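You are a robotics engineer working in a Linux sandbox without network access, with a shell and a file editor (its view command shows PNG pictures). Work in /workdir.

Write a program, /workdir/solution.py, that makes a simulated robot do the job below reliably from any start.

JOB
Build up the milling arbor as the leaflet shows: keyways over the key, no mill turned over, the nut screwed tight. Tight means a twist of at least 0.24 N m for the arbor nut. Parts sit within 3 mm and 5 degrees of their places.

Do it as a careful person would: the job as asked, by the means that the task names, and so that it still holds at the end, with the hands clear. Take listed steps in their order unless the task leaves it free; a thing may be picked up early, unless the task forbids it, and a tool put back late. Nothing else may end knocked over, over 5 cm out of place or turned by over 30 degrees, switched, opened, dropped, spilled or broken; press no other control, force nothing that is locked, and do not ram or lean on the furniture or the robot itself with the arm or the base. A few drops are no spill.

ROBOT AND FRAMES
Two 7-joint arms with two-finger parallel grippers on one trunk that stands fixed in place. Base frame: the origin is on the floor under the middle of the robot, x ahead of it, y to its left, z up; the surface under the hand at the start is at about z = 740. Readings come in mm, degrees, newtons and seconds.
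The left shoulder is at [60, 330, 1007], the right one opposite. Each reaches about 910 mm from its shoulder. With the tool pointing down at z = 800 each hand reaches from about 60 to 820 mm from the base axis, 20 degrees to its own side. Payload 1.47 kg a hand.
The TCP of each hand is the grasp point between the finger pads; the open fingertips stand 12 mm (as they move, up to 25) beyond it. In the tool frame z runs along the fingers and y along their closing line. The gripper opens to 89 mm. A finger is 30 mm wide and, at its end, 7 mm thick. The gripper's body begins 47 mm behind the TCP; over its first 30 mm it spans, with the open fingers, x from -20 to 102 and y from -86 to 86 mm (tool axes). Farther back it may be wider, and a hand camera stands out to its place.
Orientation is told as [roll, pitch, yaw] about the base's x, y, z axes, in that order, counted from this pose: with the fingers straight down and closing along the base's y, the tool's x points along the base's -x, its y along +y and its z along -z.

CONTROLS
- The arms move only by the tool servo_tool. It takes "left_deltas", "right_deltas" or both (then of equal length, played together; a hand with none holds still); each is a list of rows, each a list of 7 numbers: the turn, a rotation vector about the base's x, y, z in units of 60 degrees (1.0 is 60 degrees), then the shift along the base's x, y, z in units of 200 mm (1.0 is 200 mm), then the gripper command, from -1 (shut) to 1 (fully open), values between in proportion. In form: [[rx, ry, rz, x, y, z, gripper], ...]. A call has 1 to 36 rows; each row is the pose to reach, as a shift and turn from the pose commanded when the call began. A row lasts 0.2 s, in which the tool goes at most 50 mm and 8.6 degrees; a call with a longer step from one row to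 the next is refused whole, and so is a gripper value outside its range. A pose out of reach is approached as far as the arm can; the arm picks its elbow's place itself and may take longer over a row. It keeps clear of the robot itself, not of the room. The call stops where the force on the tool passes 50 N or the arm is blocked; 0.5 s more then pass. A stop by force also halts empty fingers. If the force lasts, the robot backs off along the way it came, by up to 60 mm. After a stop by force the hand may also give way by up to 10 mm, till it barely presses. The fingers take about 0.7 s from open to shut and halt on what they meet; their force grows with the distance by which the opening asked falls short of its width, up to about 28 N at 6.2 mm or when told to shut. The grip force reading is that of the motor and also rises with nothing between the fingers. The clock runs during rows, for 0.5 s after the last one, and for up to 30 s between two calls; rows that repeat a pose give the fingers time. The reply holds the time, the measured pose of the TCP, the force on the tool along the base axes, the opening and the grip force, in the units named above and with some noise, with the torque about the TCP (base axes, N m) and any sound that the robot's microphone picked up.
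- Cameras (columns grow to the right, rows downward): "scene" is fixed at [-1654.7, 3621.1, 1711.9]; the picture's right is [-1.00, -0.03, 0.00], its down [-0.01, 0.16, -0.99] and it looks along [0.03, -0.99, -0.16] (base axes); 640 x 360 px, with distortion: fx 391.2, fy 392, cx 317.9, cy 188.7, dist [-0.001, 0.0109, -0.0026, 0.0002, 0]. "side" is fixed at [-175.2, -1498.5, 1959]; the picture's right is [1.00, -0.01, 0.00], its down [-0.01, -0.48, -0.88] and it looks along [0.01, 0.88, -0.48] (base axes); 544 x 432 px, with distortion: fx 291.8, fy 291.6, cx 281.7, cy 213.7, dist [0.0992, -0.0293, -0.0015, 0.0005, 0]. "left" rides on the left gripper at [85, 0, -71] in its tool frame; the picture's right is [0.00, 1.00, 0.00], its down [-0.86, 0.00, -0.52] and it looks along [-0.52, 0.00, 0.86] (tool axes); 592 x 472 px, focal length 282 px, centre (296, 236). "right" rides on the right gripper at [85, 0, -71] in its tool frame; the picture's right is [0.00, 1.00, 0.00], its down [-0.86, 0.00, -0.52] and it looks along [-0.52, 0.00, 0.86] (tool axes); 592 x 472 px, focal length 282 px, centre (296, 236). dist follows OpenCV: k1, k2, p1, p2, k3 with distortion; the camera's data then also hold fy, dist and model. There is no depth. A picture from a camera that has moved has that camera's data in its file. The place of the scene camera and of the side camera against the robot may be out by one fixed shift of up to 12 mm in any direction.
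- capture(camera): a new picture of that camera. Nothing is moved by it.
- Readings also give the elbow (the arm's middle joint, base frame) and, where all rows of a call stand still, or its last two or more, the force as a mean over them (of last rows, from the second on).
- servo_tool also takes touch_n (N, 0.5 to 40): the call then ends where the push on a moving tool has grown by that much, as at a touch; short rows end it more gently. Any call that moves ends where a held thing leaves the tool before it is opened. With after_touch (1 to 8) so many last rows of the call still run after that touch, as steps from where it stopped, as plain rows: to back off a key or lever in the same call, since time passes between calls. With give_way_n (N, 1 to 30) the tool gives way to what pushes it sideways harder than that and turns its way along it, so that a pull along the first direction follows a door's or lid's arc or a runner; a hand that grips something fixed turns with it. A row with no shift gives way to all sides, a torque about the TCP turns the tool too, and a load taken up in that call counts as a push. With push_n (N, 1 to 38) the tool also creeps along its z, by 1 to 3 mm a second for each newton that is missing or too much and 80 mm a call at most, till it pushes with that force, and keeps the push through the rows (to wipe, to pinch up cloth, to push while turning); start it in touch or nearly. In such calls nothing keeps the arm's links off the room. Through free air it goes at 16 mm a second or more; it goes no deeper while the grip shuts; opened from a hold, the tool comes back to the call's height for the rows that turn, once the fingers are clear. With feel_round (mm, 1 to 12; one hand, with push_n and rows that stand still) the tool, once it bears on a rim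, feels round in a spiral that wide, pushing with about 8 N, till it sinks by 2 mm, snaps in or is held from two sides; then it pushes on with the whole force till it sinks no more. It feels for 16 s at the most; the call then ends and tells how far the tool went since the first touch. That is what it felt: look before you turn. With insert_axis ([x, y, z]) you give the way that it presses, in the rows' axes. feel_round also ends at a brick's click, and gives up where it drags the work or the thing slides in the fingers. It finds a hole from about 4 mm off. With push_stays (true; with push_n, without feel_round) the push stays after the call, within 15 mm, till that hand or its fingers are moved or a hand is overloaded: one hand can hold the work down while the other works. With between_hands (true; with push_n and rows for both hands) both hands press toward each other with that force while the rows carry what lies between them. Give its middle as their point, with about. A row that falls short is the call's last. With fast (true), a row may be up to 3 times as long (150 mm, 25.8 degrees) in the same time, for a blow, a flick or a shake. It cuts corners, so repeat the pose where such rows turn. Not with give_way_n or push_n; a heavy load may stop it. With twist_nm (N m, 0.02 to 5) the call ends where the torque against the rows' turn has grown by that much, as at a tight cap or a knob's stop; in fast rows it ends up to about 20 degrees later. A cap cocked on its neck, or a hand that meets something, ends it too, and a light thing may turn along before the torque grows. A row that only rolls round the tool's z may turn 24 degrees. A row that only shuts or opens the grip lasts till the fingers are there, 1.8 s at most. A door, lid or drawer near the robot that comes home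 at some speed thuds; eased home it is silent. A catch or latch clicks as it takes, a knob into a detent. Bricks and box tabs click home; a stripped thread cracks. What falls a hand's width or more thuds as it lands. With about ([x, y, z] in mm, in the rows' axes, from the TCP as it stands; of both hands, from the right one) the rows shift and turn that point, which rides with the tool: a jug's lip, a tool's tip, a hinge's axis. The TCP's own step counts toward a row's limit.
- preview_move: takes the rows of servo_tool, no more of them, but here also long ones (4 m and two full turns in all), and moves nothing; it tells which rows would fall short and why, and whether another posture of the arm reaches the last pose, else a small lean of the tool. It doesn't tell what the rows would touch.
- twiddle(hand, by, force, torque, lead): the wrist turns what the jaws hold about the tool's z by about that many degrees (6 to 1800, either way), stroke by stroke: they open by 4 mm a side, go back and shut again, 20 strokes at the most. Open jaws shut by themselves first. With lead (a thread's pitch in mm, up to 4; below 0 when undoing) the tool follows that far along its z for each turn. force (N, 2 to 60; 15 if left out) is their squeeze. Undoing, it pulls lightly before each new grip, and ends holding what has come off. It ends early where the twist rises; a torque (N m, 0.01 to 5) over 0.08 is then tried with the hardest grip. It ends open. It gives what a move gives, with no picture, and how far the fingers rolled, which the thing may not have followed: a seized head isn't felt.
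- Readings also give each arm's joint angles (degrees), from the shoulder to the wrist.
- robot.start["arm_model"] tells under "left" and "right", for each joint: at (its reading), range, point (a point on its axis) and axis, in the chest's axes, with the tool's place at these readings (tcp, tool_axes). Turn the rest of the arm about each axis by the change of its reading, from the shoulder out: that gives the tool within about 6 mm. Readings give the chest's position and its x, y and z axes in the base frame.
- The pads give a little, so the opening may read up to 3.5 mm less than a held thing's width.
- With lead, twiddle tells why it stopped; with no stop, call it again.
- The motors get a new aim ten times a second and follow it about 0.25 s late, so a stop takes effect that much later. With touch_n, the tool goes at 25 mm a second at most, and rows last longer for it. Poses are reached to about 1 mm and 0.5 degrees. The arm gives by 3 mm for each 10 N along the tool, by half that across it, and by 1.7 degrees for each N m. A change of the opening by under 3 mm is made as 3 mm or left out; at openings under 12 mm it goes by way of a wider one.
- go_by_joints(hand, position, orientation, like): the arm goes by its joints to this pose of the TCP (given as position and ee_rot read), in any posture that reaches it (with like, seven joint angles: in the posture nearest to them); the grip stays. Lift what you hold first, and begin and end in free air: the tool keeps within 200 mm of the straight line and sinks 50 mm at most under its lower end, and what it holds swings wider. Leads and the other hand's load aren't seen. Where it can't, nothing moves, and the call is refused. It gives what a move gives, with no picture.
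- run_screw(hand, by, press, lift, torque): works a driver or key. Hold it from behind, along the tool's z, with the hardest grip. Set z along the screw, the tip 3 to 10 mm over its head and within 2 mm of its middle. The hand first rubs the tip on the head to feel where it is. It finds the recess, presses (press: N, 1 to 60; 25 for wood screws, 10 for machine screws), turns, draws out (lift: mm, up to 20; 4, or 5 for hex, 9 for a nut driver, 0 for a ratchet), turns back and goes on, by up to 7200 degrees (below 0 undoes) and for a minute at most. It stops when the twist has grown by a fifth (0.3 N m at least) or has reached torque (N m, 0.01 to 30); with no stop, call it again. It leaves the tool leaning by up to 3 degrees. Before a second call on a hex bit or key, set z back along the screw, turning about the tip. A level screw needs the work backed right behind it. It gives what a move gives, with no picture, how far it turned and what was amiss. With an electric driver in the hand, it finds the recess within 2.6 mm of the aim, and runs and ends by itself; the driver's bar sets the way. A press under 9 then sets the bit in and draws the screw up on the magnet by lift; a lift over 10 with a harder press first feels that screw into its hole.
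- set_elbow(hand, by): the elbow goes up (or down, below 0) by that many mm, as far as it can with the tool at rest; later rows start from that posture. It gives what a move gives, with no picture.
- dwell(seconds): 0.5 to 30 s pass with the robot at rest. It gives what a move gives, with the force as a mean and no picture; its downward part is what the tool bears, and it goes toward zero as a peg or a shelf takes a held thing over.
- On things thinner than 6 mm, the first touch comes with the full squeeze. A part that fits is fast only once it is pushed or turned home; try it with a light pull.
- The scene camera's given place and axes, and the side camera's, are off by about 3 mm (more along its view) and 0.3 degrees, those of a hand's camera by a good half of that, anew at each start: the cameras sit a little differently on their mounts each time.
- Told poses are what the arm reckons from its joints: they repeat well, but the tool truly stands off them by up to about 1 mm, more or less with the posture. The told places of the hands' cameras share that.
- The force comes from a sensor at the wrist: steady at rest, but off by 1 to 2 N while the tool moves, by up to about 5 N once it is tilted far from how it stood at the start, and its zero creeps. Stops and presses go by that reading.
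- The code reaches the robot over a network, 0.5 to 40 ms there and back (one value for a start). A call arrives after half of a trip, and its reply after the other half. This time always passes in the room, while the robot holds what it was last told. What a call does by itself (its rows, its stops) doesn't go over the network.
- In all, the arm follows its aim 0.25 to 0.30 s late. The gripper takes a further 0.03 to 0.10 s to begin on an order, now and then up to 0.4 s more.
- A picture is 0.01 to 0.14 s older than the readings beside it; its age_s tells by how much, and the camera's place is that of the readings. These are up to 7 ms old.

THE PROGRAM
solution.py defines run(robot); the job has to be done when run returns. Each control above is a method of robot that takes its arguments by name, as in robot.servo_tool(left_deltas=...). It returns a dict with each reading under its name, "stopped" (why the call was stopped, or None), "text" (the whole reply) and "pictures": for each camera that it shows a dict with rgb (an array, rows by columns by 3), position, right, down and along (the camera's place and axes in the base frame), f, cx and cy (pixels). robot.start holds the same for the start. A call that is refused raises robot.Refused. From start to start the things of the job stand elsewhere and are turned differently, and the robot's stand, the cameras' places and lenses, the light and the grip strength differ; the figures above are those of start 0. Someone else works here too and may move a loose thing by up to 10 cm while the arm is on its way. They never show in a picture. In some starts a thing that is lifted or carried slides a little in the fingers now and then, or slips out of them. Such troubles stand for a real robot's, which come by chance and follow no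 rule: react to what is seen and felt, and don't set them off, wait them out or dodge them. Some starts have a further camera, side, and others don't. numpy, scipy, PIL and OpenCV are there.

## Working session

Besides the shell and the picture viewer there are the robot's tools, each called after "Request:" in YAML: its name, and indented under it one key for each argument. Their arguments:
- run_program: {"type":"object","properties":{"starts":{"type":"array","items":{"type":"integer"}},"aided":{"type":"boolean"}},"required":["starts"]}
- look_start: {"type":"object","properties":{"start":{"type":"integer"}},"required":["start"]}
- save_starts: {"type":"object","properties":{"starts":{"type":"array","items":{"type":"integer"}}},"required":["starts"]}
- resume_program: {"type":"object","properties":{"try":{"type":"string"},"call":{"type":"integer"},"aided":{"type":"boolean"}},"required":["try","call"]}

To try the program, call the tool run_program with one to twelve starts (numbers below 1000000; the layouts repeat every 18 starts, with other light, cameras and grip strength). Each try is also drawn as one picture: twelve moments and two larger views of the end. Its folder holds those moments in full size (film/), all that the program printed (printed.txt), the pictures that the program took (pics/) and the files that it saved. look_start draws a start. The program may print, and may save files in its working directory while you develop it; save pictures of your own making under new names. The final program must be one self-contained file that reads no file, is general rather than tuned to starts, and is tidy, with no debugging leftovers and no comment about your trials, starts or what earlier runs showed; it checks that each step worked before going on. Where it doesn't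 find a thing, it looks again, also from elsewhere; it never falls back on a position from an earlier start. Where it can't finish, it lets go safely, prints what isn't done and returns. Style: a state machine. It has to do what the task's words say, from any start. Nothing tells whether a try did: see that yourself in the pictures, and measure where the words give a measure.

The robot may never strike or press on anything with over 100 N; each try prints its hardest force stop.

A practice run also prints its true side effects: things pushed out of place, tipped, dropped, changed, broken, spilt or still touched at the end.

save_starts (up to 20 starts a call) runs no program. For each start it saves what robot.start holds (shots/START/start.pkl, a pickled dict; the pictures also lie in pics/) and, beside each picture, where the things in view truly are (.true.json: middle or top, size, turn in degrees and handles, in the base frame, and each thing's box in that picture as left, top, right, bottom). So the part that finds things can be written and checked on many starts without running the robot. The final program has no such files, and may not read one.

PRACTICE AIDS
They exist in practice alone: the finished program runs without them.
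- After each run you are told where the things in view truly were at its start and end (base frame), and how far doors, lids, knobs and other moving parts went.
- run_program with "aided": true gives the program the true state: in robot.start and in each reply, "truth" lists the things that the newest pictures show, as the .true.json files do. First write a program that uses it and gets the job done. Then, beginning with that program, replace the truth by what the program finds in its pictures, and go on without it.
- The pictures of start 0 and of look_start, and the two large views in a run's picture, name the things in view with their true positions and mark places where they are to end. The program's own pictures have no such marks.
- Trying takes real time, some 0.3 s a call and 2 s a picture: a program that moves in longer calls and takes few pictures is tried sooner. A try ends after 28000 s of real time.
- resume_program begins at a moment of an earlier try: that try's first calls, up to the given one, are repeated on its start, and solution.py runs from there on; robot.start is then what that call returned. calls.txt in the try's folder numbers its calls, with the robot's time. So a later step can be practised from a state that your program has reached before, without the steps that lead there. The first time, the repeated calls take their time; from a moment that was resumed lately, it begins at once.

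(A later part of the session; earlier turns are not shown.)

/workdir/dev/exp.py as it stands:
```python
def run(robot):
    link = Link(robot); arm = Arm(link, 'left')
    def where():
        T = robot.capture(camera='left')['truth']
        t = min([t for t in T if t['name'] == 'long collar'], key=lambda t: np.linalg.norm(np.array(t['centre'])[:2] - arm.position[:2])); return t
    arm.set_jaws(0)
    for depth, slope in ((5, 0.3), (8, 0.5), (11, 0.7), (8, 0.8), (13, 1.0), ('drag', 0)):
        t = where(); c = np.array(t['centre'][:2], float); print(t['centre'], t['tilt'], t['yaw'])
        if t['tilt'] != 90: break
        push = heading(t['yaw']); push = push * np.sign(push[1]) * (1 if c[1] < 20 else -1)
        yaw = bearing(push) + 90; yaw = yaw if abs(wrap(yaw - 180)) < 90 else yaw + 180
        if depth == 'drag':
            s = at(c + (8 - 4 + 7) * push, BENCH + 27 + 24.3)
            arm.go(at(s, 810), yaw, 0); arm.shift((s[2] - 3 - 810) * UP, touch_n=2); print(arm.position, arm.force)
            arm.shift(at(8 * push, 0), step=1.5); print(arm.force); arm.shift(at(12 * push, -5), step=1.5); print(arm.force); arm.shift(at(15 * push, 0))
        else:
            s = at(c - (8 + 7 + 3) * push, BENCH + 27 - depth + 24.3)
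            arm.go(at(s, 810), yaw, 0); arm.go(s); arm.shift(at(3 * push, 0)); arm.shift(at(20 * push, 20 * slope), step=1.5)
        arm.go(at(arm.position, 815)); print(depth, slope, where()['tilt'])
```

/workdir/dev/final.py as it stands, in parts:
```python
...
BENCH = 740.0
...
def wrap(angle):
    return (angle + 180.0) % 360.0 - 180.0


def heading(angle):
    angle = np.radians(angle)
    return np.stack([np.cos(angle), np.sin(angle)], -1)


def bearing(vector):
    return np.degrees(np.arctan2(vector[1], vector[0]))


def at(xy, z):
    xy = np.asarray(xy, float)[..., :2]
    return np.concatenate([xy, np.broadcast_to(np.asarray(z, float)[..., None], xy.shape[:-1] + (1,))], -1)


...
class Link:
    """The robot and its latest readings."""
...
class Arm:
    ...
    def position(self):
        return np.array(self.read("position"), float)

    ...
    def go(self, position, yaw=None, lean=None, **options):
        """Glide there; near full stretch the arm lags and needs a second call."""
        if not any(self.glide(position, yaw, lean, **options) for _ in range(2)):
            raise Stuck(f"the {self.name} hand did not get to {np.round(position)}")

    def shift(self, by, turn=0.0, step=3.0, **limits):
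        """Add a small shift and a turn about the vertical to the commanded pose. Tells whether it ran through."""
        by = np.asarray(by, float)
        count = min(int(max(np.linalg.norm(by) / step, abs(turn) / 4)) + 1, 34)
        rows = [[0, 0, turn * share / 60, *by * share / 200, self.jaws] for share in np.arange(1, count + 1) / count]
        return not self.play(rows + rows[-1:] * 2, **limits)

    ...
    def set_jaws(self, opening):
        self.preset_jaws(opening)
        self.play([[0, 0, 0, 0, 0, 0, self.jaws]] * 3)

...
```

```bash
cd /workdir/dev; cat p2a.py p2b.py p2c.py
```

```text
# ---------------------------------------------------------------- pictures

TO_TINT = np.array([[1 / 3, 1, 0.5], [1 / 3, -1, 0.5], [1 / 3, 0, -1]], np.float32)
CLEAR_ROWS = 262                # the fingers never show above this row of a picture


class Tint:
    """How much lighter, redder and yellower than the bench's wood things are, as logarithms."""

    def __init__(self, values):
        self.light, self.red, self.yellow = np.moveaxis(values, -1, 0)
        self.grey = (self.yellow < -0.1) & (self.yellow > -0.42)

    def coloured_like(self, kind):
        if kind is SHORT:
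            return self.yellow < -0.38
        if kind is BUSH:
            return (self.red > 0.12) & (self.red > 0.35 * self.yellow)
        if kind in (SIDE, NUT):
            glare = (self.light > 0.5) & (self.red < 0.1)
            return (self.yellow > 0.2) & (self.red < 0.3 * self.yellow) | glare
        if kind is SLAB:
            return self.grey & (self.light > -0.5)
        black = (self.light < -1) & (self.yellow < 0.05)
        return self.grey & (self.light < (-0.05 if kind is LONG else -0.15)) | black


class View:
    """A picture of a hand's camera, read at points of the base frame."""

    def __init__(self, picture, shift=0.0):
        self.origin = np.array(picture["position"], float) + shift
        self.axes = np.array([picture["right"], picture["down"], picture["along"]], float)
        self.focal = picture["f"]
        self.middle = np.array([picture["cx"], picture["cy"]]) - 0.5
        self.tone = cv2.GaussianBlur(np.log(np.asarray(picture["rgb"], np.float32) + 8), (0, 0), 0.6)
        tints = self.tone[:CLEAR_ROWS:4, ::4].reshape(-1, 3) @ TO_TINT
        self.wood = np.median(tints[tints[:, 2] > np.percentile(tints[:, 2], 85) - 0.16], 0)

    def pixels(self, points):
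        local = (points - self.origin) @ self.axes.T
        return self.middle + self.focal * local[..., :2] / np.maximum(local[..., 2:], 1)

    def colours(self, points):
        """The logarithms of red, green and blue at these points."""
        pixels = self.pixels(points).astype(np.float32)
        flat = pixels.reshape(-1, 2)
        sheet = np.resize(flat, (len(flat) // 1000 + 1, 1000, 2))
        colours = cv2.remap(self.tone, sheet, None, cv2.INTER_LINEAR, borderMode=cv2.BORDER_REPLICATE)
        return colours.reshape(-1, 3)[:len(flat)].reshape(pixels.shape[:-1] + (3,))

    def share_like(self, kind, points):
        """The share of the points, along the last axis, that have this kind's colour."""
        return Tint(self.colours(points) @ TO_TINT - self.wood).coloured_like(kind).mean(-1)

    def shows(self, points):
        """Which points lie in the part of the picture that the fingers never hide."""
        column, row = np.moveaxis(self.pixels(points), -1, 0)
        return (column > 1) & (column < self.tone.shape[1] - 2) & (row > 1) & (row < CLEAR_ROWS)

    def edge(self, points, normals):
        """How plainly each piece of an outline shows; the axis before the last runs along the piece."""
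        reach = 0.9 * np.linalg.norm(points.reshape(-1, 3)[0] - self.origin) / self.focal
        step = self.colours(points + reach * normals) - self.colours(points - reach * normals)
        return np.sqrt(np.linalg.norm(step.mean(-2), axis=-1) + 0.03)


def circle(radius, pieces=24, start=0.0, sweep=360.0):
    """An outline about the origin: points and normals, three to a piece."""
    angles = start + sweep * (np.arange(3 * pieces) + 0.5).reshape(-1, 3) / (3 * pieces)
    return at(radius * heading(angles), 0), at(heading(angles), 0)


def line(start, end, pieces=1):
    start, end = np.array(start, float), np.array(end, float)
    shares = (np.arange(3 * pieces) + 0.5).reshape(-1, 3, 1) / (3 * pieces)
    points = at(start + shares * (end - start), 0)
    return points, np.broadcast_to(at(heading(bearing(end - start) + 90), 0), points.shape)


def joined(*outlines):
    return tuple(np.concatenate(arrays) for arrays in zip(*outlines))


def turned(outline, angle):
    cos, sin = heading(angle)
    return tuple(array @ np.array([[cos, sin, 0], [-sin, cos, 0], [0, 0, 1]]) for array in outline)


def square_grid(reach, step):
    ticks = np.arange(-reach, reach + step / 2, step)
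    return np.stack(np.meshgrid(ticks, ticks, indexing="ij"), -1)


def climb(score, start, steps):
    """The nearest peak of a score."""
    start = np.array(start, float)
    simplex = np.vstack([start, start + np.diag(steps)])
    options = {"initial_simplex": simplex, "xatol": 0.02, "fatol": 1e-4}
    return optimize.minimize(lambda x: -score(x), start, method="Nelder-Mead", options=options).x


# ---------------------------------------------------------------- a part from near

KEYWAY = joined(line((8.4, -2.4), (10.4, -2.4)), line((10.4, -2.4), (10.4, 2.4), 2), line((10.4, 2.4), (8.4, 2.4)))


def rim(kind):
    """The outer edge of the upper face, with the keyway along x."""
    if not kind.teeth:
        return circle(kind.face)
    pitch = 360 / kind.teeth
    shares = np.array([-0.03, 0.0, 0.2, 0.55, 0.82])
    radii = kind.face * np.array([0.83, 1.0, 1.0, 0.925, 0.83])
    corners = radii[:, None] * heading(kind.hand * (kind.first_tooth + pitch * shares))
    tooth = joined(*(line(a, b) for a, b in zip(corners, corners[1:])))
    return joined(*(turned(tooth, pitch * n) for n in range(kind.teeth)))


@dataclass
class Face:
    """The upper face of a part as a picture shows it."""
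    xy: np.ndarray
    scale: float                # apparent size at the assumed height
    keyway: float
    plainness: float            # of its outline
    upside_down: bool


def find_face(view, kind, near, reach, keyway=None, scale=1.0):
    """Fit the upper face of a part that lies within `reach` of the point `near`."""
    bore = circle(kind.bore)
    round_edges = bore if kind.teeth else joined(bore, rim(kind))
    spots = near + at(square_grid(reach, 0.6), 0)
    coarse = view.edge(spots[:, :, None, None] + scale * round_edges[0], round_edges[1]).mean(-1)
    peaks = coarse == ndimage.maximum_filter(coarse, 5)
    sides = [kind, UNDERSIDES[kind]] if kind.teeth and keyway is None else [kind]

    def best(starts):
        faces = [settle_face(view, side, start, keyway, scale) for side in sides for start in starts]
        return max(faces, key=lambda face: face.plainness)

    face = best(spots[peaks][np.argsort(-coarse[peaks])[:3]])
    return best([at(face.xy, near[2])]) if len(sides) > 1 else face


def settle_face(view, kind, start, keyway, scale):
    def seen(outline, x, y, size, angle=0.0):
        points, normals = turned(outline, angle)
        return view.edge([x, y, start[2]] + size * points, normals).mean()

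    bore, outer = circle(kind.bore, 22, 18, 324), rim(kind)
    edges = circle(kind.bore) if kind.teeth else joined(circle(kind.bore), outer)
    x, y, size = climb(lambda v: seen(edges, *v) - 20 * (v[2] - scale) ** 2, [*start[:2], scale], [0.4, 0.4, 0.02])
    if kind is NUT:
        return Face(np.array([x, y]), size, 0.0, seen(edges, x, y, size), False)
    angles = np.arange(0.0, 360, 3) if keyway is None else keyway + np.arange(-30.0, 31, 3)
    scores = np.array([seen(KEYWAY, x, y, size, angle) + bool(kind.teeth) * seen(outer, x, y, size, angle)
                       for angle in angles])

    def whole(v):
        return 0.4 * seen(bore, *v) + 0.4 * seen(outer, *v) + 0.2 * seen(KEYWAY, *v)

    fit = climb(whole, [x, y, size, angles[scores.argmax()]], [0.3, 0.3, 0.015, 2.0])
    return Face(fit[:2], fit[2], wrap(fit[3]), whole(fit), kind.hand < 0)

@dataclass
class Lie:
    """How a part rests on the bench, taken as a plain ring."""
    xy: np.ndarray
    tilt: float                 # of its axis from the vertical
    toward: float               # the bearing that its upper face looks to
    plainness: float


def half_height(kind, tilt):
    return np.abs(heading(tilt)) @ [kind.height / 2, kind.diameter / 2]


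def ring_edges(kind, tilt, toward, eye):
    """The edges of a tilted ring, from its middle, that are seen from the direction `eye`, and their lengths."""
    cos, sin = heading(tilt)
    axis = at(sin * heading(toward), cos)
    axis *= np.copysign(1, axis @ eye)
    side = np.cross(axis, eye) / np.linalg.norm(np.cross(axis, eye))
    radius, half = kind.diameter * (0.47 if kind.teeth else 0.5), kind.height / 2
    flanks = [line((-half, 0), (half, 0), 2)[0][..., ::-1] + [0, y, 0] for y in (-radius, radius)]
    points = np.concatenate([circle(radius, 16)[0] + half * UP, circle(kind.bore, 12)[0] + half * UP,
                             circle(radius, 8, -90, 180)[0] - half * UP, *flanks])
    points = points @ [np.cross(side, axis), side, axis]
    normals = np.cross(points[:, 2] - points[:, 0], eye)
    lengths = np.linalg.norm(normals, axis=1) + 1e-6
    return points, (normals / lengths[:, None])[:, None], lengths


def find_lie(view, kind, near, reach):
    """Fit a part near this place on the bench, whether it is flat, leans on something or stands on its edge."""
    eye = view.origin - at(near, BENCH + kind.diameter / 2)
    eye /= np.linalg.norm(eye)

    def seen(xy, tilt, toward, blur=1.0):
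        points, normals, lengths = ring_edges(kind, tilt, toward, eye)
        middles = at(xy, BENCH + half_height(kind, tilt))
        return view.edge(middles[..., None, None, :] + points, blur * normals) @ lengths / lengths.sum()

    spots = near + square_grid(reach, 1.5).reshape(-1, 2)

    def fit(tilt, towards):
        scores = np.array([seen(spots, tilt, toward, 3) for toward in towards])
        row, column = np.unravel_index(scores.argmax(), scores.shape)
        pose = [*spots[column], tilt, towards[row]]
        for blur in (2, 1):
            pose = climb(lambda v: seen(v[:2], *v[2:], blur), pose, [0.7, 0.7, 4, 4])
        tilt = wrap(2 * pose[2]) / 2
        return Lie(pose[:2], abs(tilt), pose[3] + 180 * (tilt < 0), seen(pose[:2], *pose[2:]))

    fits = [fit(0, [0]), fit(25, np.arange(0, 360, 20)), fit(90, np.arange(0, 180, 10))]
    return max(fits, key=lambda lie: lie.plainness)



# ---------------------------------------------------------------- the bench from above

CELL = 1.5
GRID = np.stack(np.meshgrid(np.arange(260.0, 950, CELL), np.arange(-800.0, 800, CELL), indexing="ij"), -1)


class Chart(Tint):
    """A view laid flat on the bench, its tints taken against the wood around each cell."""

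    def __init__(self, view):
        points = at(GRID, BENCH + 8)
        self.origin, self.seen = view.origin, view.shows(points)
        tint, wood = cv2.GaussianBlur(view.colours(points) @ TO_TINT, (0, 0), 0.7), view.wood
        for _ in range(2):
            self.wood = self.seen & np.all(np.abs(tint - wood) < [0.7, 0.08, 0.12], -1)
            plain = self.wood.astype(np.float32)
            weight = cv2.blur(plain, (61, 61))[..., None]
            wood = (cv2.blur(tint * plain[..., None], (61, 61)) + 0.01 * wood) / (weight + 0.01)
        super().__init__(tint - wood)

    def behind(self, xy, radius, top):
        """The cells that an upright cylinder on the bench covers."""
        ray = self.origin[:2] - GRID
        highest = (top - BENCH - 8) / (self.origin[2] - BENCH - 8)
        share = np.clip(((xy - GRID) * ray).sum(-1) / ((ray * ray).sum(-1) + 1e-6), 0, highest)
        return np.linalg.norm(GRID + share[..., None] * ray - xy, axis=-1) < radius

    def beside(self, leaflet):
        """The cells that are seen and that the leaflet does not cover."""
        if leaflet is None:
            return self.seen
        run, rise = heading(LEAFLET_SLOPE)
        middle = at((leaflet.left + leaflet.right) / 2, BENCH + 8)
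        normal = at(-rise * leaflet.back, run)
        ray = at(GRID, BENCH + 8) - self.origin
        share = (middle - self.origin) @ normal / np.minimum(ray @ normal, -1e-6)
        across = (self.origin + share[..., None] * ray - middle)[..., :2] @ heading(bearing(leaflet.back) + 90)
        return self.seen & ~(((GRID - middle[:2]) @ leaflet.back > -3) & (np.abs(across) < LEAFLET_WIDTH / 2 + 8))


def in_box(points, angle, half):
    return (np.abs(points @ heading(angle)) < half[0]) & (np.abs(points @ heading(angle + 90)) < half[1])


class Cover:
    """How much of each cell's surroundings is marked, over all the charts that show it."""

    def __init__(self, marks, seens):
        count = np.sum(seens, 0, dtype=np.float32)
        marked = np.sum(np.logical_and(marks, seens), 0, dtype=np.float32)
        self.sheets = np.dstack([marked / np.maximum(count, 1), np.minimum(count, 1)])

    def under(self, stencil):
        stencil = (stencil / stencil.sum()).astype(np.float32)
        spread = cv2.filter2D(self.sheets, -1, stencil, borderType=cv2.BORDER_CONSTANT)
        return spread[..., 0] / np.maximum(spread[..., 1], 0.6)


def best_placing(scores_at, angles):
    """The highest score, with its place and angle."""
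    def placing(angle):
        scores = scores_at(angle)
        return scores.max(), GRID.reshape(-1, 2)[scores.argmax()].copy(), angle

    rough = max(map(placing, angles), key=lambda found: found[0])
    step = angles[1] - angles[0]
    return max(map(placing, rough[2] + np.linspace(-0.5, 0.5, 7) * step), key=lambda found: found[0])


def find_leaflet(charts):
    seens = [chart.seen for chart in charts]
    paper = Cover([chart.grey & (chart.light > -0.1) for chart in charts], seens)
    wood = Cover([chart.wood for chart in charts], seens)
    cells, half = square_grid(LEAFLET_WIDTH / 2 + 12, CELL), (7, LEAFLET_WIDTH / 2)

    def scores_at(angle):
        offset = 7 * heading(angle)
        return paper.under(in_box(cells - offset, angle, half)) * wood.under(in_box(cells + offset, angle, half))

    score, xy, angle = best_placing(scores_at, np.arange(-24.0, 25, 3))
    along = LEAFLET_WIDTH / 2 * heading(angle + 90)
    return Leaflet(xy - along, xy + along) if score > 0.3 else None


def find_plate(charts, leaflet):
    """The arbor, roughly, and with its key on either side of the plate."""
    seens = [chart.beside(leaflet) for chart in charts]
    grey, wood = Cover([chart.grey for chart in charts], seens), Cover([chart.wood for chart in charts], seens)
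    cells = square_grid(90, CELL)

    def scores_at(angle):
        plate = in_box(cells, angle, PLATE_HALF)
        return grey.under(plate) * wood.under(in_box(cells, angle, PLATE_HALF + 12) & ~plate)

    score, xy, angle = best_placing(scores_at, np.arange(90.0, 270, 10))
    return Arbor(xy, angle) if score > 0.45 else None


def likeness(charts, arbor, leaflet, stack_top, kinds):
    """For each kind, how well each cell of the bench matches its colour and size."""
    seens = [chart.beside(leaflet) & ~chart.behind(arbor.xy, 29, stack_top) & ~chart.behind(arbor.xy, 12, TIP)
             for chart in charts]
    plate = in_box(GRID - arbor.xy, arbor.key, PLATE_HALF + 4)
    ground = Cover([chart.wood | plate for chart in charts], seens)
    about = np.linalg.norm(GRID - arbor.xy, axis=-1) < KIT_SPREAD
    radii = np.linalg.norm(square_grid(36, CELL), axis=-1)
    scores = {}
    for kind in kinds:
        radius = kind.diameter / 2
        body, around = (radii > 8) & (radii < radius - 1), (radii > radius + 2) & (radii < radius + 7)
        colour = Cover([chart.coloured_like(kind) for chart in charts],
                       [seen & ~plate if kind in (LONG, SLAB, ANGLE) else seen for seen in seens])
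        on_bench = ground.under((radii > radius + 5) & (radii < radius + 10)) > 0.35
        scores[kind] = (colour.under(body) - colour.under(around)) * (about & on_bench)
    return scores


def find_parts(charts, arbor, leaflet, stack_top, wanted):
    """The parts of the wanted kinds that lie on the bench."""
    scores = likeness(charts, arbor, leaflet, stack_top, set(wanted))
    best, spots = np.max(list(scores.values()), 0), []
    while best.max() > 0.25 and len(spots) < 2 * len(wanted):
        cell = np.unravel_index(best.argmax(), best.shape)
        distance = np.linalg.norm(GRID - GRID[cell], axis=-1)
        spots.append(distance < 7)
        best[distance < 11 + max(scores, key=lambda kind: scores[kind][cell]).diameter / 2] = 0
    fits = np.array([[scores[kind][spot].max() for spot in spots] for kind in wanted])
    parts = []
    for row, column in zip(*optimize.linear_sum_assignment(np.where(fits > 0.25, fits, 0), maximize=True)):
        if fits[row, column] > 0.25:
            kind, spot = wanted[row], spots[column]
            parts.append(Part(kind, GRID[spot][scores[kind][spot].argmax()]))
    return parts
```

```bash
cd /workdir/dev; cat p2d.py p2e.py shim.py; cat recs.py st3.py; ls ../runs | tail -30
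```

```text
# ---------------------------------------------------------------- the arbor from near

def plate_outline():
    corners = PLATE_HALF * np.array([[1, 1], [-1, 1], [-1, -1], [1, -1], [1, 1]])
    return joined(*(line(0.9 * a + 0.1 * b, 0.1 * a + 0.9 * b, 6) for a, b in zip(corners, corners[1:])))


def square_up(view, arbor):
    """The arbor's place and turn from the edges of its plate."""
    outline = plate_outline()

    def seen(v):
        points, normals = turned(outline, v[2])
        return view.edge(at(v[:2], PLATE_TOP) + points, normals).mean()

    starts = [[*(arbor.xy + offset), arbor.key + turn]
              for offset in square_grid(9, 1.5).reshape(-1, 2) for turn in (-2, 0, 2)]
    fit = climb(seen, max(starts, key=seen), [0.7, 0.7, 0.7])
    return Arbor(fit[:2], fit[2])


def tip_outline(view, xy):
    """The flat of the arbor's tip and, seen from aside, the flanks of thread and shaft."""
    points, normals = circle(5.8, 12)
    outlines = [(points + TIP * UP, normals)]
    toward = view.origin[:2] - xy
    if np.linalg.norm(toward) > 50:
        for radius, low, high, pieces in ((6.9, SHOULDER + 5, TIP - 1.5, 2), (7.95, KEY_TOP + 6, SHOULDER - 2, 4)):
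            heights = np.linspace(low, high, 3 * pieces).reshape(-1, 3, 1) * UP
            for side in (-90, 90):
                normal = at(heading(bearing(toward) + side), 0)
                outlines.append((heights + radius * normal, np.broadcast_to(normal, heights.shape)))
    return joined(*outlines)


def gauge_tip(sights, near):
    """The arbor's axis, the camera's error in the tool's axes and the plainness of the fit.

    Each sight is a view with the tool's axes; they are taken from round about the tip and from above it.
    """
    outlines = [tip_outline(view, near) for view, _ in sights]
    places, errors = square_grid(7, 0.5).reshape(-1, 2), square_grid(9, 0.5).reshape(-1, 2)

    def rough(depth):
        spots, total = at(near + square_grid(20, 0.5), depth), 0
        for (view, axes), (points, normals) in zip(sights, outlines):
            scores = view.edge(spots[:, :, None, None] + points, normals).mean(-1)
            cells = np.rint((places[:, None] - errors @ axes[:2, :2].T + 20) / 0.5).astype(int)
            total = total + scores[cells[..., 0], cells[..., 1]]
        place, error = np.unravel_index(total.argmax(), total.shape)
        return [*(near + places[place]), *errors[error], depth]

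    def seen(v):
        return np.mean([view.edge(at(v[:2], 0) - axes @ v[2:] + points, normals).mean()
                        for (view, axes), (points, normals) in zip(sights, outlines)])

    fit = max((climb(seen, rough(depth), [0.3] * 5) for depth in (-7.5, -4.5, -1.5, 1.5, 4.5)), key=seen)
    return fit[:2], fit[2:], seen(fit)


def key_darkness(views, xy, angle):
    """How much darker than the shaft beside it the strip is where a key with this bearing would be."""
    view = max(views, key=lambda view: (view.origin[:2] - xy) @ heading(angle))
    heights = np.linspace(KEY_TOP - 60, KEY_TOP - 12, 25)

    def lightness(radius, turn):
        return view.colours(at(np.tile(xy + radius * heading(angle + turn), (len(heights), 1)), heights)).mean()

    facing = wrap(bearing(view.origin[:2] - xy) - angle)
    turns = [facing + 25 * np.sign(facing)] if abs(facing) > 15 else [-40, 40]
    beside = np.mean([lightness(8, turn) for turn in turns])
    return beside - min(lightness(9.5, turn) for turn in (-8, 0, 8))



def threaded_edges(view, kind, arbor, top):
    """Rim and bore of a part on the arbor, turned to the key, without the pieces that the shaft hides."""
    outlines = []
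    for outline in (rim(kind), circle(kind.bore, 22, 18, 324)):
        points, normals = turned(outline, arbor.key)
        middles = points[:, 1, :2]
        ray = view.origin[:2] - arbor.xy - middles
        share = np.clip(-(middles * ray).sum(1) / (ray * ray).sum(1), 0, max(TIP - top, 0) / (view.origin[2] - top))
        free = np.linalg.norm(middles + share[:, None] * ray, axis=1) > 8.1
        outlines.append((points[free], normals[free]))
    return outlines


def skin(kind, facing):
    """Points on the half of a part that faces this way, from the middle of its lower face."""
    ways = heading(facing + np.linspace(-110, 110, 12))
    outer = kind.face * (0.8 if kind.teeth else 0.92)
    rings = [(radius, kind.height) for radius in np.linspace(min(11, outer - 1), outer, 3)]
    rings.append((0.43 * kind.diameter, 0.3 * kind.height))
    return np.concatenate([at(radius * ways, height) for radius, height in rings])


def gap_on_arbor(view, kind, arbor, seat):
    """How far above its seat a part of this kind is, seen from aside; None if it is not on the arbor."""
    facing = bearing(view.origin[:2] - arbor.xy)
    outer, _ = threaded_edges(view, kind, arbor, seat + kind.height)
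    middles = at(arbor.xy + np.arange(-1.5, 1.6, 0.5)[:, None] * heading(facing + 90), 0)[:, None, None]

    def seen(gap):
        turns = np.arange(-4, 4.1, 2) if gap < 6 else np.arange(0, 360 / kind.teeth, 2) if kind.teeth else [0]
        outline = max(view.edge(middles + (seat + gap + kind.height) * UP + points, normals).mean(-1).max()
                      for points, normals in (turned(outer, turn) for turn in turns))
        return outline * (0.25 + view.share_like(kind, at(arbor.xy, seat + gap) + skin(kind, facing)))

    gaps = np.arange(-4, TIP - seat + 1, 0.75)
    scores = np.array([seen(gap) for gap in gaps])
    gap = gaps[scores.argmax()]
    return gap if scores.max() > (0.55 if gap < 4 else 0.68) else None


def keyway_on_arbor(view, kind, arbor, top):
    """The bearing of the topmost part's keyway, seen steeply from the key's side."""
    def seen(outline, x, y, size):
        return view.edge([x, y, top] + size * outline[0], outline[1]).mean()

    edges = joined(*threaded_edges(view, kind, arbor, top))
    place = climb(lambda v: seen(edges, *v) - 20 * (v[2] - 1) ** 2, [*arbor.xy, 1.0], [0.3, 0.3, 0.015])
    angles = arbor.key + np.arange(-40, 40.1, 0.25)
    scores = ndimage.gaussian_filter1d([seen(turned(KEYWAY, angle), *place) for angle in angles], 4)
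    return angles[scores.argmax()]


# ---- development recorder
import pickle, time, functools
np.set_printoptions(precision=2, suppress=True, linewidth=250, legacy='1.25')
_LOG = open('log.txt', 'w'); _REC = []; _STATE = {'truth': [], 'start': None, 'state': None, 'job': None}
def log(*a): print(*a, file=_LOG, flush=True)
def _near(name, p):
    T = [t for t in (_STATE['truth'] or []) if t['name'] == name]
    if not T: return None
    t = min(T, key=lambda t: np.linalg.norm(np.array(t['centre']) - p))
    return t['centre'], 'kw', wrap(t['yaw'] - 90), 'tilt', t.get('tilt')
class Recorder:
    def __init__(s, robot):
        s._r = robot; s.start = robot.start; s.Refused = robot.Refused; s.last = robot.start; s.n = 0
        _STATE['start'] = robot.start.get('truth'); _STATE['truth'] = robot.start.get('truth')
    def __getattr__(s, name):
        def f(**kw):
            s.n += 1
            try: r = getattr(s._r, name)(**kw)
            except s.Refused as e:
                log(s.n, name, 'REFUSED', e); raise
            if name == 'capture':
                h = kw['camera']; _STATE['truth'] = r.get('truth'); J = _STATE['job']
                p = dict(r['pictures'][h]); p['rgb'] = cv2.imencode('.png', p['rgb'])[1]
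                _REC.append({'n': s.n, 'hand': h, 'pic': p, 'truth': r.get('truth'), 'tag': _STATE.get('state'), 'done': J.done, 'shift': J.arm.camera_shift.copy(), 'axis': J.arm.arbor_xy, 'key': J.arbor and J.arbor.key,
                             'hold': J.hold and (J.hold.centre.copy(), J.hold.keyway, J.hold.scale), 'part': J.part and J.part.xy.copy(), 'read': {k: v for k, v in s.last.items() if k.startswith(h)}})
                log(s.n, 'capture', h, len(_REC) - 1)
                return r
            s.last = r
            h = kw.get('hand') or ('left' if 'left_deltas' in kw else 'right')
            extra = [l for l in r['text'].split('\n') if not l.startswith(('left', 'right', 'chest', 'time', 'truth'))]
            opts = {k: v for k, v in kw.items() if not k.endswith('deltas') and k not in ('hand', 'like', 'position', 'orientation')}
            log(s.n, f"{r['time_s']:.1f}", name[:5], h[0], opts or '', r[h + '_position'], r[h + '_ee_rot'], 'F', r[h + '_force'], 'w', r[h + '_gripper_width'], 'q', [int(v) for v in r[h + '_joint angles']], [e.replace('the force on the tool changed by as much as was asked; the commanded pose now lies on the row\'s line, as far along as the tool got', 'TOUCH') for e in extra] or '')
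            return r
        return f
def _wrap_state(name):
    g = getattr(Job, name)
    @functools.wraps(g)
    def f(self, *a):
        _STATE['state'] = name; _STATE['job'] = self
        log('STATE', name, self.done, self.kind.name, ('bottom %.1f' % self.bottom, self.hold.centre, '%.1f' % self.hold.keyway) if self.hold else '')
        try: r = g(self, *a)
        except Stuck as e:
            log('MISHAP', name, self.kind.name, e, self.arm.position, ('bottom %.1f' % self.bottom) if self.hold else ''); raise
        if name == 'survey': log('= parts', self.arbor, self.leaflet, [(p.kind.name[:5], *p.xy.round()) for p in self.parts])
        if name == 'choose' and self.way: log('= way', self.part.xy, self.part.keyway, self.arm.name, self.way.arm.name, self.way.yaw, self.way.lean, '%.1f' % self.way.cost)
        return r
    setattr(Job, name, f)
for _n in [n for n in list(vars(Job))[list(vars(Job)).index('survey'):] if callable(getattr(Job, n)) and not n.startswith('_')]: _wrap_state(_n)
def _wrap_fn(name, show):
    g = globals()[name]
    def f(*a, **k):
        r = g(*a, **k); log('=', name, _STATE['state'], *show(r, *a)); return r
    globals()[name] = f
_wrap_fn('find_face', lambda r, v, k, near, *a: (k.name, r.xy, 'sc %.3f kw %.1f pl %.2f %s' % (r.scale, r.keyway, r.plainness, 'DOWN' * r.upside_down), 'off', r.xy - near[:2], 'TRUE', _near(k.name, near)))
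_wrap_fn('find_lie', lambda r, v, k, near, *a: (k.name, r.xy, 'tilt %.0f toward %.0f pl %.2f' % (r.tilt, r.toward, r.plainness), 'TRUE', _near(k.name, at(near, 750))))
_wrap_fn('gauge_tip', lambda r, *a: r)
_wrap_fn('square_up', lambda r, *a: (r,))
_wrap_fn('key_darkness', lambda r, *a: ('%.2f' % r,))
_wrap_fn('gap_on_arbor', lambda r, v, k, ar, seat: (k.name, r, 'TRUE', _near(k.name, at(ar.xy, seat + k.height / 2))))
_wrap_fn('keyway_on_arbor', lambda r, v, k, ar, top: (k.name, '%.2f' % r, 'TRUE', _near(k.name, at(ar.xy, top - k.height / 2))))
def run(robot):
    t0 = time.process_time()
    try: Job(Recorder(robot)).run()
    except Exception as e:
        import traceback; log(traceback.format_exc()); print('EXC', repr(e)[:200])
    finally:
        pickle.dump(_REC, open('rec.pkl', 'wb')); log('cpu', time.process_time() - t0)
import pickle,glob,cv2,numpy as np,os
from vw import *
def rec(run):
    R=pickle.load(open(f'/workdir/runs/{run}/rec.pkl','rb'))
    for r in R:
        r['pic']['rgb']=cv2.imdecode(r['pic']['rgb'],1); r['run']=run
    return R
RUNS=[os.path.basename(os.path.dirname(p)) for p in sorted(glob.glob('/workdir/runs/*/rec.pkl'))]
from scipy.spatial.transform import Rotation
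def tool_axes(yaw, lean=0.0, roll=0.0):
    return Rotation.from_euler("xyz", [roll, lean, yaw], degrees=True).as_matrix() * [-1, 1, -1]
HH={'long collar':16,'short collar':9,'side mill':10,'slab mill':20,'angle mill':11,'running bush':22,'arbor nut':14}
def pose(r):
    p=np.array(r['read'][r['hand']+'_position']); e=r['read'][r['hand']+'_ee_rot']; return p,tool_axes(e[2],e[1],e[0]),e
def near(r,kind,p):
    T=[t for t in (r['truth'] or []) if t['name']==kind]
    return min(T,key=lambda t:np.linalg.norm(np.array(t['centre'])[:len(p)]-p)) if T else None
def wrap(a): return (a+180)%360-180
import re,glob,sys,numpy as np
for f in sorted(sum([glob.glob(f'/workdir/runs/{p}*/log.txt') for p in sys.argv[1:]],[])):
    L=open(f).read().split('\n'); ax=None
    for i,l in enumerate(L):
        if l.startswith('= gauge_tip'): ax=np.array([float(v) for v in re.search(r'\[(.*?)\]',l)[1].split()])
        if l.startswith('MISHAP') and ('lost' in l or 'shifted' in l):
            p=np.array([float(v) for v in re.search(r'\[(.*?)\]',l)[1].split()])
            j=i
            while not (L[j].startswith('= find_face') and ('grasp' in L[j])): j-=1
            g=np.array([float(v) for v in re.search(r'\[(.*?)\]',L[j])[1].split()])
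            print(f.split('/')[3],l[7:40],'calls',sum(x[0].isdigit() for x in L[j:i] if x),'from grasp %.0f'%np.linalg.norm(p[:2]-g),'to arbor %.0f'%np.linalg.norm(p[:2]-ax),'z %.0f'%p[2], 'shifted' in l)
017_start46
018_start46
019_start48
019_start49
019_start50
020_start51
020_start52
020_start53
020_start54
020_start55
020_start56
020_start57
020_start58
020_start59
020_start60
020_start61
020_start62
021_start53
021_start59
022_start51
022_start55
022_start56
022_start62
023_start63
023_start64
023_start65
024_start63
024_start64
024_start65
025_start65
```

```bash
cd /workdir/dev; sed -i "s/push = heading(t\['yaw'\]);/push = heading(t['yaw'] - 90);/" exp.py; cat final.py exp.py > ../solution.py; sed -n 70,76p ../runs/024_start65/calls.txt | cut -c1-200; cat ../runs/025_start65/printed.txt
```

```text
70 125.3 s capture
71 130.6 s go_by_joints
72 133.7 s servo_tool
73 133.7 s capture
74 137.2 s servo_tool
75 140.7 s go_by_joints
76 143.4 s go_by_joints
[426.0, 19.0, 754.0] 90 177.0
5 0.3 90
[418.0, 20.0, 753.0] 90 177.0
8 0.5 90
[425.0, 20.0, 753.0] 90 177.0
11 0.7 90
[434.0, 19.0, 753.0] 90 177.0
8 0.8 90
[431.0, 19.0, 753.0] 90 177.0
13 1.0 90
[423.0, 19.0, 753.0] 90 177.0
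[412.3  19.3 789.4] [0.2 0.  0.3]
[ 0.1 -0.2  0.2]
[ 0.1 -0.1  0.1]
drag 0 90
```

Request:
resume_program:
  try: "024_start65"
  call: 73
  aided: true

```text
start 65: the program ran to its end; ended at 144 s after 9 calls; force stops 0; side effects: none; picture: runs/026_start65/film.png
truly, at the start (base frame, mm): long collar middle [686.0, 9.0, 748.0], turned -53.0 degrees; side mill middle [766.0, -61.0, 745.0], turned -63.0 degrees; short collar middle [587.0, 460.0, 744.0], turned 24.0 degrees; slab mill middle [629.0, -174.0, 750.0], turned -69.0 degrees; short collar middle [692.0, 351.0, 744.0], turned 123.0 degrees; side mill middle [559.0, -304.0, 745.0], turned -26.0 degrees; long collar middle [562.0, 151.0, 748.0], turned -125.0 degrees; angle mill middle [613.0, -8.0, 745.0], turned -8.0 degrees; short collar middle [600.0, 297.0, 744.0], turned 107.0 degrees; running bush middle [405.0, -88.0, 751.0], turned 160.0 degrees; long collar middle [628.0, 230.0, 748.0], turned -139.0 degrees; arbor nut middle [597.0, 370.0, 747.0], turned -88.0 degrees
truly, at the end (base frame, mm): long collar middle [686.0, 9.0, 748.0], turned -53.0 degrees; side mill middle [766.0, -61.0, 745.0], turned -63.0 degrees; slab mill middle [629.0, -174.0, 750.0], turned -69.0 degrees; side mill middle [559.0, -304.0, 745.0], turned -26.0 degrees; long collar middle [562.0, 151.0, 748.0], turned -125.0 degrees; angle mill middle [613.0, -8.0, 745.0], turned -8.0 degrees; short collar middle [600.0, 297.0, 744.0], turned 107.0 degrees; running bush middle [405.0, -88.0, 751.0], turned 160.0 degrees; long collar middle [428.0, 43.0, 748.0], turned 146.0 degrees; arbor nut middle [597.0, 370.0, 747.0], turned -88.0 degrees; cover nut middle [620.0, -580.0, 747.0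], turned 90.0 degrees
[426.0, 19.0, 754.0] 90 177.0
5 0.3 0
[428.0, 43.0, 748.0] 0 146.0
```

```bash
cd /workdir/dev; sed -i "s/for depth, slope in .*/for depth, slope in ((5, 0.0), (12, 0.3), (10, 0.3), (8, 0.3), (8, 0.5), (11, 0.7), ('drag', 0)):/" exp.py; cat final.py exp.py > ../solution.py; grep -n "topple" -A14 ../runs/024_start65/log.txt | cut -c1-220 | head -60
```

```text
95:STATE topple 0 long collar 
96-74 137.2 servo l  [422.3, 18.3, 1029.9] [0.0, -0.1, 179.9] F [0.3, -0.3, -0.1] w 40.9 q [37, 0, 3, 106, 0, 73, 40] 
97-75 140.7 go_by l  [379.9, 460.9, 1096.6] [-0.1, 0.0, 100.0] F [-0.1, -0.2, -0.2] w 40.9 q [-20, -25, -1, 120, 0, 85, -101] 
98-76 143.4 go_by r  [425.2, 17.2, 1029.7] [-0.1, -0.1, -90.3] F [-0.2, 0.5, -0.2] w 24.1 q [33, 5, 10, 100, 0, 74, -45] 
99-77 146.5 servo r  [425.1, -10.0, 807.4] [0.3, 0.1, -89.5] F [-0.4, 0.3, -0.1] w 0.0 q [32, 16, 9, 124, -4, 38, -46] 
100-78 148.8 servo r {'touch_n': 3} [424.8, -10.3, 787.7] [0.2, 0.1, -89.6] F [-0.4, 0.4, 0.1] w 0.0 q [32, 19, 9, 125, -5, 35, -45] 
101-79 151.6 servo r {'touch_n': 8} [425.2, 15.0, 786.8] [0.2, 0.1, -89.6] F [-0.4, 0.3, 0.0] w 0.0 q [34, 21, 9, 121, -6, 37, -42] 
102-80 152.9 servo r  [424.8, 14.9, 825.6] [0.2, 0.1, -89.6] F [-0.3, 0.4, -0.2] w 0.0 q [33, 17, 10, 120, -4, 42, -43] 
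103-STATE choose 0 long collar 
104-= way [425.    38.74] None right left -140.0 0 0.0
105-STATE inspect 0 long collar 
106-81 155.1 servo r  [424.7, 14.9, 1029.5] [-0.2, 0.3, -89.6] F [-0.2, 0.4, 0.0] w 0.0 q [31, 4, 12, 101, 0, 74, -46] 
107-82 157.7 go_by r  [381.1, -459.4, 1096.3] [0.1, 0.0, -100.0] F [-0.4, 0.4, 0.0] w 0.0 q [-20, -25, -1, 120, 0, 85, -101] 
108-83 161.9 go_by l  [424.5, 38.6, 1029.2] [-0.2, 0.0, -140.3] F [0.0, 0.1, 0.1] w 40.9 q [36, -2, 1, 109, 0, 73, 78] 
109-84 164.2 servo l  [425.6, 39.2, 802.3] [0.0, 0.0, -139.8] F [0.1, -0.2, -0.1] w 40.9 q [39, 14, -1, 128, 0, 36, 78] 
--
113:STATE topple 0 long collar 
114-86 167.7 servo l  [425.2, 39.0, 1030.2] [0.0, 0.0, -139.8] F [0.4, -0.3, -0.1] w 40.9 q [38, -2, 0, 109, 0, 73, 78] 
115-87 171.0 go_by l  [426.9, 38.6, 1029.9] [0.0, 0.1, 89.9] F [0.0, -0.2, -0.1] w 40.9 q [38, -2, 0, 108, 0, 73, -51] 
116-88 173.3 servo l  [426.3, 8.9, 806.2] [0.0, 0.0, 89.9] F [0.0, -0.1, 0.1] w 0.0 q [39, 17, 2, 124, -1, 38, -48] 
117-89 175.7 servo l {'touch_n': 3} [427.1, 8.7, 786.5] [-0.1, 0.0, 90.0] F [0.3, -0.1, 0.3] w 0.0 q [39, 19, 2, 124, -1, 35, -47] 
118-90 178.4 servo l {'touch_n': 8} [425.9, 33.3, 786.8] [-0.1, 0.0, 90.0] F [0.4, -0.2, 0.2] w 0.0 q [37, 17, 1, 128, -1, 34, -50] 
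119-91 179.7 servo l  [426.1, 33.2, 824.4] [0.0, 0.0, 90.0] F [0.2, 0.1, -0.2] w 0.0 q [36, 12, 2, 127, 0, 40, -50] 
120-STATE choose 0 long collar 
121-= way [425.94  58.6 ] None left left -100.0 0 0.0
122-STATE inspect 0 long collar 
123-92 181.9 servo l  [426.4, 33.3, 1030.3] [-0.1, 0.1, 89.9] F [-0.2, -0.3, 0.1] w 0.0 q [35, -1, 3, 108, 0, 73, -51] 
124-93 185.9 go_by l  [426.7, 58.9, 1029.5] [0.0, 0.0, -99.9] F [-0.1, -0.2, 0.1] w 0.0 q [28, -4, 7, 111, 0, 72, 116] 
125-94 188.2 servo l  [425.1, 58.1, 802.2] [0.1, 0.0, -99.9] F [0.0, -0.2, 0.1] w 41.2 q [35, 12, 1, 131, 0, 35, 117] 
126-95 capture left 22
127-= find_face inspect long collar [426.11  65.38] sc 0.965 kw 151.7 pl 0.61  off [0.17 6.79] TRUE ([426.0, 57.0, 753.0], 'kw', 90.0, 'tilt', 90)
--
129:STATE topple 0 long collar 
130-96 191.7 servo l  [425.3, 58.5, 1030.0] [0.1, 0.0, -99.9] F [0.0, -0.1, -0.1] w 41.2 q [34, -4, 2, 111, 0, 72, 116] 
131-97 194.0 go_by l  [426.1, 56.5, 1029.7] [0.0, -0.1, 179.8] F [-0.1, -0.2, 0.1] w 41.2 q [36, -4, 0, 111, 0, 73, 36] 
132-98 196.3 servo l  [426.2, 35.5, 806.6] [0.0, 0.2, -179.6] F [0.1, -0.1, 0.1] w 0.0 q [36, 14, 2, 128, -1, 37, 40] 
133-99 198.7 servo l {'touch_n': 3} [426.6, 35.3, 787.3] [0.0, 0.2, -179.6] F [-0.1, -0.2, 0.2] w 0.0 q [36, 17, 2, 128, -1, 34, 40] 
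134-100 201.4 servo l {'touch_n': 8} [426.3, 59.7, 787.0] [0.0, 0.2, -179.6] F [0.0, -0.2, 0.1] w 0.0 q [34, 14, 1, 131, -1, 33, 37] 
135-101 202.7 servo l  [426.2, 59.5, 824.5] [0.0, 0.2, -179.6] F [0.1, -0.1, -0.1] w 0.0 q [34, 9, 2, 130, 0, 39, 37] 
136-STATE choose 0 long collar 
137-= way [425.93  76.89] None left left 30.0 0 0.0
138-STATE inspect 0 long collar 
139-102 204.9 servo l  [426.3, 59.9, 1030.3] [0.0, 0.2, -179.6] F [0.1, 0.3, 0.2] w 0.0 q [33, -4, 3, 111, 0, 72, 36] 
140-103 208.6 go_by l  [426.3, 77.4, 1029.3] [-0.2, -0.1, 30.2] F [0.1, -0.2, 0.3] w 0.0 q [36, -6, -2, 114, 0, 72, -115] 
141-104 210.9 servo l  [425.7, 76.7, 802.1] [0.2, 0.1, 29.7] F [0.1, -0.2, 0.3] w 40.3 q [35, 11, 0, 133, 0, 35, -115] 
142-105 capture left 23
143-= find_face inspect long collar [423.58  72.39] sc 1.010 kw -43.5 pl 0.65  off [-2.35 -4.5 ] TRUE ([426.0, 74.0, 753.0], 'kw', 90.0, 'tilt', 90)
--
145:STATE topple 0 long collar 
146-106 214.4 servo l  [425.6, 76.4, 1030.2] [0.2, 0.1, 29.7] F [0.0, -0.1, 0.1] w 40.3 q [34, -6, 0, 113, 0, 73, -115] 
147-107 216.3 go_by l  [425.9, 74.3, 1029.7] [-0.2, 0.1, 89.9] F [-0.3, 0.1, 0.1] w 40.3 q [31, -6, 3, 113, 0, 72, -55] 
148-108 218.6 servo l  [428.0, 44.0, 807.6] [0.2, 0.0, 89.9] F [0.3, -0.2, 0.4] w 0.0 q [35, 13, 2, 128, 0, 37, -51] 
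149-109 221.0 servo l {'touch_n': 3} [427.6, 44.3, 787.1] [0.3, -0.1, 89.9] F [-0.1, -0.1, 0.5] w 0.0 q [35, 16, 2, 129, -1, 34, -51] 
150-110 223.7 servo l {'touch_n': 8} [426.3, 68.5, 787.5] [0.2, -0.1, 89.9] F [0.0, 0.0, 0.1] w 0.0 q [33, 14, 2, 132, 0, 33, -54] 
151-111 225.0 servo l  [426.8, 69.0, 825.6] [0.2, 0.0, 89.9] F [0.1, -0.2, 0.2] w 0.0 q [33, 9, 2, 131, 0, 39, -54] 
152-STATE choose 0 long collar 
153-= way [424.94  94.49] None left left 70.0 0 0.0
154-STATE inspect 0 long collar 
155-112 227.2 servo l  [426.2, 69.4, 1029.4] [0.0, 0.1, 90.3] F [0.1, -0.1, 0.0] w 0.0 q [32, -5, 3, 112, 0, 72, -54] 
156-113 228.4 go_by l  [425.2, 94.4, 1029.1] [-0.2, 0.2, 69.9] F [0.2, 0.0, -0.2] w 0.0 q [31, -8, 0, 116, 0, 72, -77] 
```

Request:
resume_program:
  try: "024_start65"
  call: 73
  aided: true

```text
start 65: the program crashed; ended at 146 s after 11 calls; force stops 1, the hardest at 50 N; side effects: ga long is still touched; picture: runs/027_start65/film.png
truly, at the start (base frame, mm): long collar middle [686.0, 9.0, 748.0], turned -53.0 degrees; side mill middle [766.0, -61.0, 745.0], turned -63.0 degrees; short collar middle [587.0, 460.0, 744.0], turned 24.0 degrees; slab mill middle [629.0, -174.0, 750.0], turned -69.0 degrees; short collar middle [692.0, 351.0, 744.0], turned 123.0 degrees; side mill middle [559.0, -304.0, 745.0], turned -26.0 degrees; long collar middle [562.0, 151.0, 748.0], turned -125.0 degrees; angle mill middle [613.0, -8.0, 745.0], turned -8.0 degrees; short collar middle [600.0, 297.0, 744.0], turned 107.0 degrees; running bush middle [405.0, -88.0, 751.0], turned 160.0 degrees; long collar middle [628.0, 230.0, 748.0], turned -139.0 degrees; arbor nut middle [597.0, 370.0, 747.0], turned -88.0 degrees
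truly, at the end (base frame, mm): long collar middle [686.0, 9.0, 748.0], turned -53.0 degrees; side mill middle [766.0, -61.0, 745.0], turned -63.0 degrees; slab mill middle [629.0, -174.0, 750.0], turned -69.0 degrees; side mill middle [559.0, -304.0, 745.0], turned -26.0 degrees; long collar middle [562.0, 151.0, 748.0], turned -125.0 degrees; angle mill middle [613.0, -8.0, 745.0], turned -8.0 degrees; short collar middle [600.0, 297.0, 744.0], turned 107.0 degrees; running bush middle [405.0, -88.0, 751.0], turned 160.0 degrees; long collar middle [426.0, 37.0, 753.0], turned 177.0 degrees; arbor nut middle [597.0, 370.0, 747.0], turned -88.0 degrees; cover nut middle [620.0, -580.0, 747.0], turned 90.0 degrees
[426.0, 19.0, 754.0] 90 177.0
5 0.0 90
[427.0, 38.0, 753.0] 90 177.0
Traceback (most recent call last):
  File "solution.py", line 1458, in run
    arm.go(at(s, 810), yaw, 0); arm.go(s); arm.shift(at(3 * push, 0)); arm.shift(at(20 * push, 20 * slope), step=1.5)
                                ~~~~~~^^^
  File "solution.py", line 750, in go
    if not any(self.glide(position, yaw, lean, **options) for _ in range(2)):
           ~~~^^^^^^^^^^^^^^^^^^^^^^^^^^^^^^^^^^^^^^^^^^^^^^^^^^^^^^^^^^^^^^
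  File "solution.py", line 750, in <genexpr>
    if not any(self.glide(position, yaw, lean, **options) for _ in range(2)):
               ~~~~~~~~~~^^^^^^^^^^^^^^^^^^^^^^^^^^^^^^^^
  File "solution.py", line 743, in glide
    raise Stuck(f"the {self.name} hand was stopped: {stopped}")
<run_path>.Stuck: the left hand was stopped: stopped in row 3 (left hand): the force on the tool passed its limit at 50 N (the readings are from after the stop); the commanded pose is now the measured one
```

```bash
cd /workdir/dev; cat > exp.py <<'EOF'

def run(robot):
    link = Link(robot); arm = Arm(link, 'left')
    def where():
        T = robot.capture(camera='left')['truth']
        t = min([t for t in T if t['name'] == 'long collar'], key=lambda t: np.linalg.norm(np.array(t['centre'])[:2] - arm.position[:2])); return t
    arm.set_jaws(0)
    for depth, slope, turn in ((11, 0.3, 90), (9, 0.3, 0), (9, 0.3, 90), (7, 0.3, 0), (7, 0.3, 90), (9, 0.5, 90), (5, 0.3, 90)):
        t = where(); c = np.array(t['centre'][:2], float); print(t['centre'], t['tilt'], t['yaw'])
        if t['tilt'] != 90: break
        push = heading(t['yaw'] - 90); push = push * np.sign(push[1]) * (1 if c[1] < 20 else -1)
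        yaw = bearing(push) + turn; yaw = yaw if abs(wrap(yaw - 135)) < 90 else yaw + 180
        s = at(c - (8 + (7 if turn else 15) + 6) * push, BENCH + 27 - depth + 24.3)
        arm.go(at(s, 810), yaw, 0); arm.shift(s - arm.position, touch_n=3); print(arm.position[2] - s[2]); arm.shift(at(25 * push, 25 * slope), touch_n=8)
        arm.go(at(arm.position, 815)); print(depth, slope, turn, where()['tilt'])
EOF
cat final.py exp.py > ../solution.py
```

```text
(no output)
```

Request:
resume_program:
  try: "024_start65"
  call: 73
  aided: true

```text
start 65: the program ran to its end; ended at 192 s after 38 calls; force stops 0; side effects: none; picture: runs/028_start65/film.png
truly, at the start (base frame, mm): long collar middle [686.0, 9.0, 748.0], turned -53.0 degrees; side mill middle [766.0, -61.0, 745.0], turned -63.0 degrees; short collar middle [587.0, 460.0, 744.0], turned 24.0 degrees; slab mill middle [629.0, -174.0, 750.0], turned -69.0 degrees; short collar middle [692.0, 351.0, 744.0], turned 123.0 degrees; side mill middle [559.0, -304.0, 745.0], turned -26.0 degrees; long collar middle [562.0, 151.0, 748.0], turned -125.0 degrees; angle mill middle [613.0, -8.0, 745.0], turned -8.0 degrees; short collar middle [600.0, 297.0, 744.0], turned 107.0 degrees; running bush middle [405.0, -88.0, 751.0], turned 160.0 degrees; long collar middle [628.0, 230.0, 748.0], turned -139.0 degrees; arbor nut middle [597.0, 370.0, 747.0], turned -88.0 degrees
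truly, at the end (base frame, mm): long collar middle [686.0, 9.0, 748.0], turned -53.0 degrees; side mill middle [766.0, -61.0, 745.0], turned -63.0 degrees; slab mill middle [629.0, -174.0, 750.0], turned -69.0 degrees; side mill middle [559.0, -304.0, 745.0], turned -26.0 degrees; long collar middle [562.0, 151.0, 748.0], turned -125.0 degrees; angle mill middle [613.0, -8.0, 745.0], turned -8.0 degrees; short collar middle [600.0, 297.0, 744.0], turned 107.0 degrees; running bush middle [405.0, -88.0, 751.0], turned 160.0 degrees; long collar middle [424.0, 41.0, 748.0], turned 161.0 degrees; arbor nut middle [597.0, 370.0, 747.0], turned -88.0 degrees; cover nut middle [620.0, -580.0, 747.0], turned 90.0 degrees
[426.0, 19.0, 754.0] 90 177.0
-0.39999999999997726
11 0.3 90 90
[427.0, 38.0, 753.0] 90 177.0
-0.599999999999909
9 0.3 0 90
[426.0, 20.0, 753.0] 90 177.0
-0.09999999999990905
9 0.3 90 90
[426.0, 8.0, 754.0] 90 177.0
-0.2999999999999545
7 0.3 0 90
[423.0, 15.0, 754.0] 90 177.0
-0.1999999999999318
7 0.3 90 90
[422.0, 18.0, 754.0] 90 177.0
-0.2999999999999545
9 0.5 90 0
[424.0, 41.0, 748.0] 0 161.0
```

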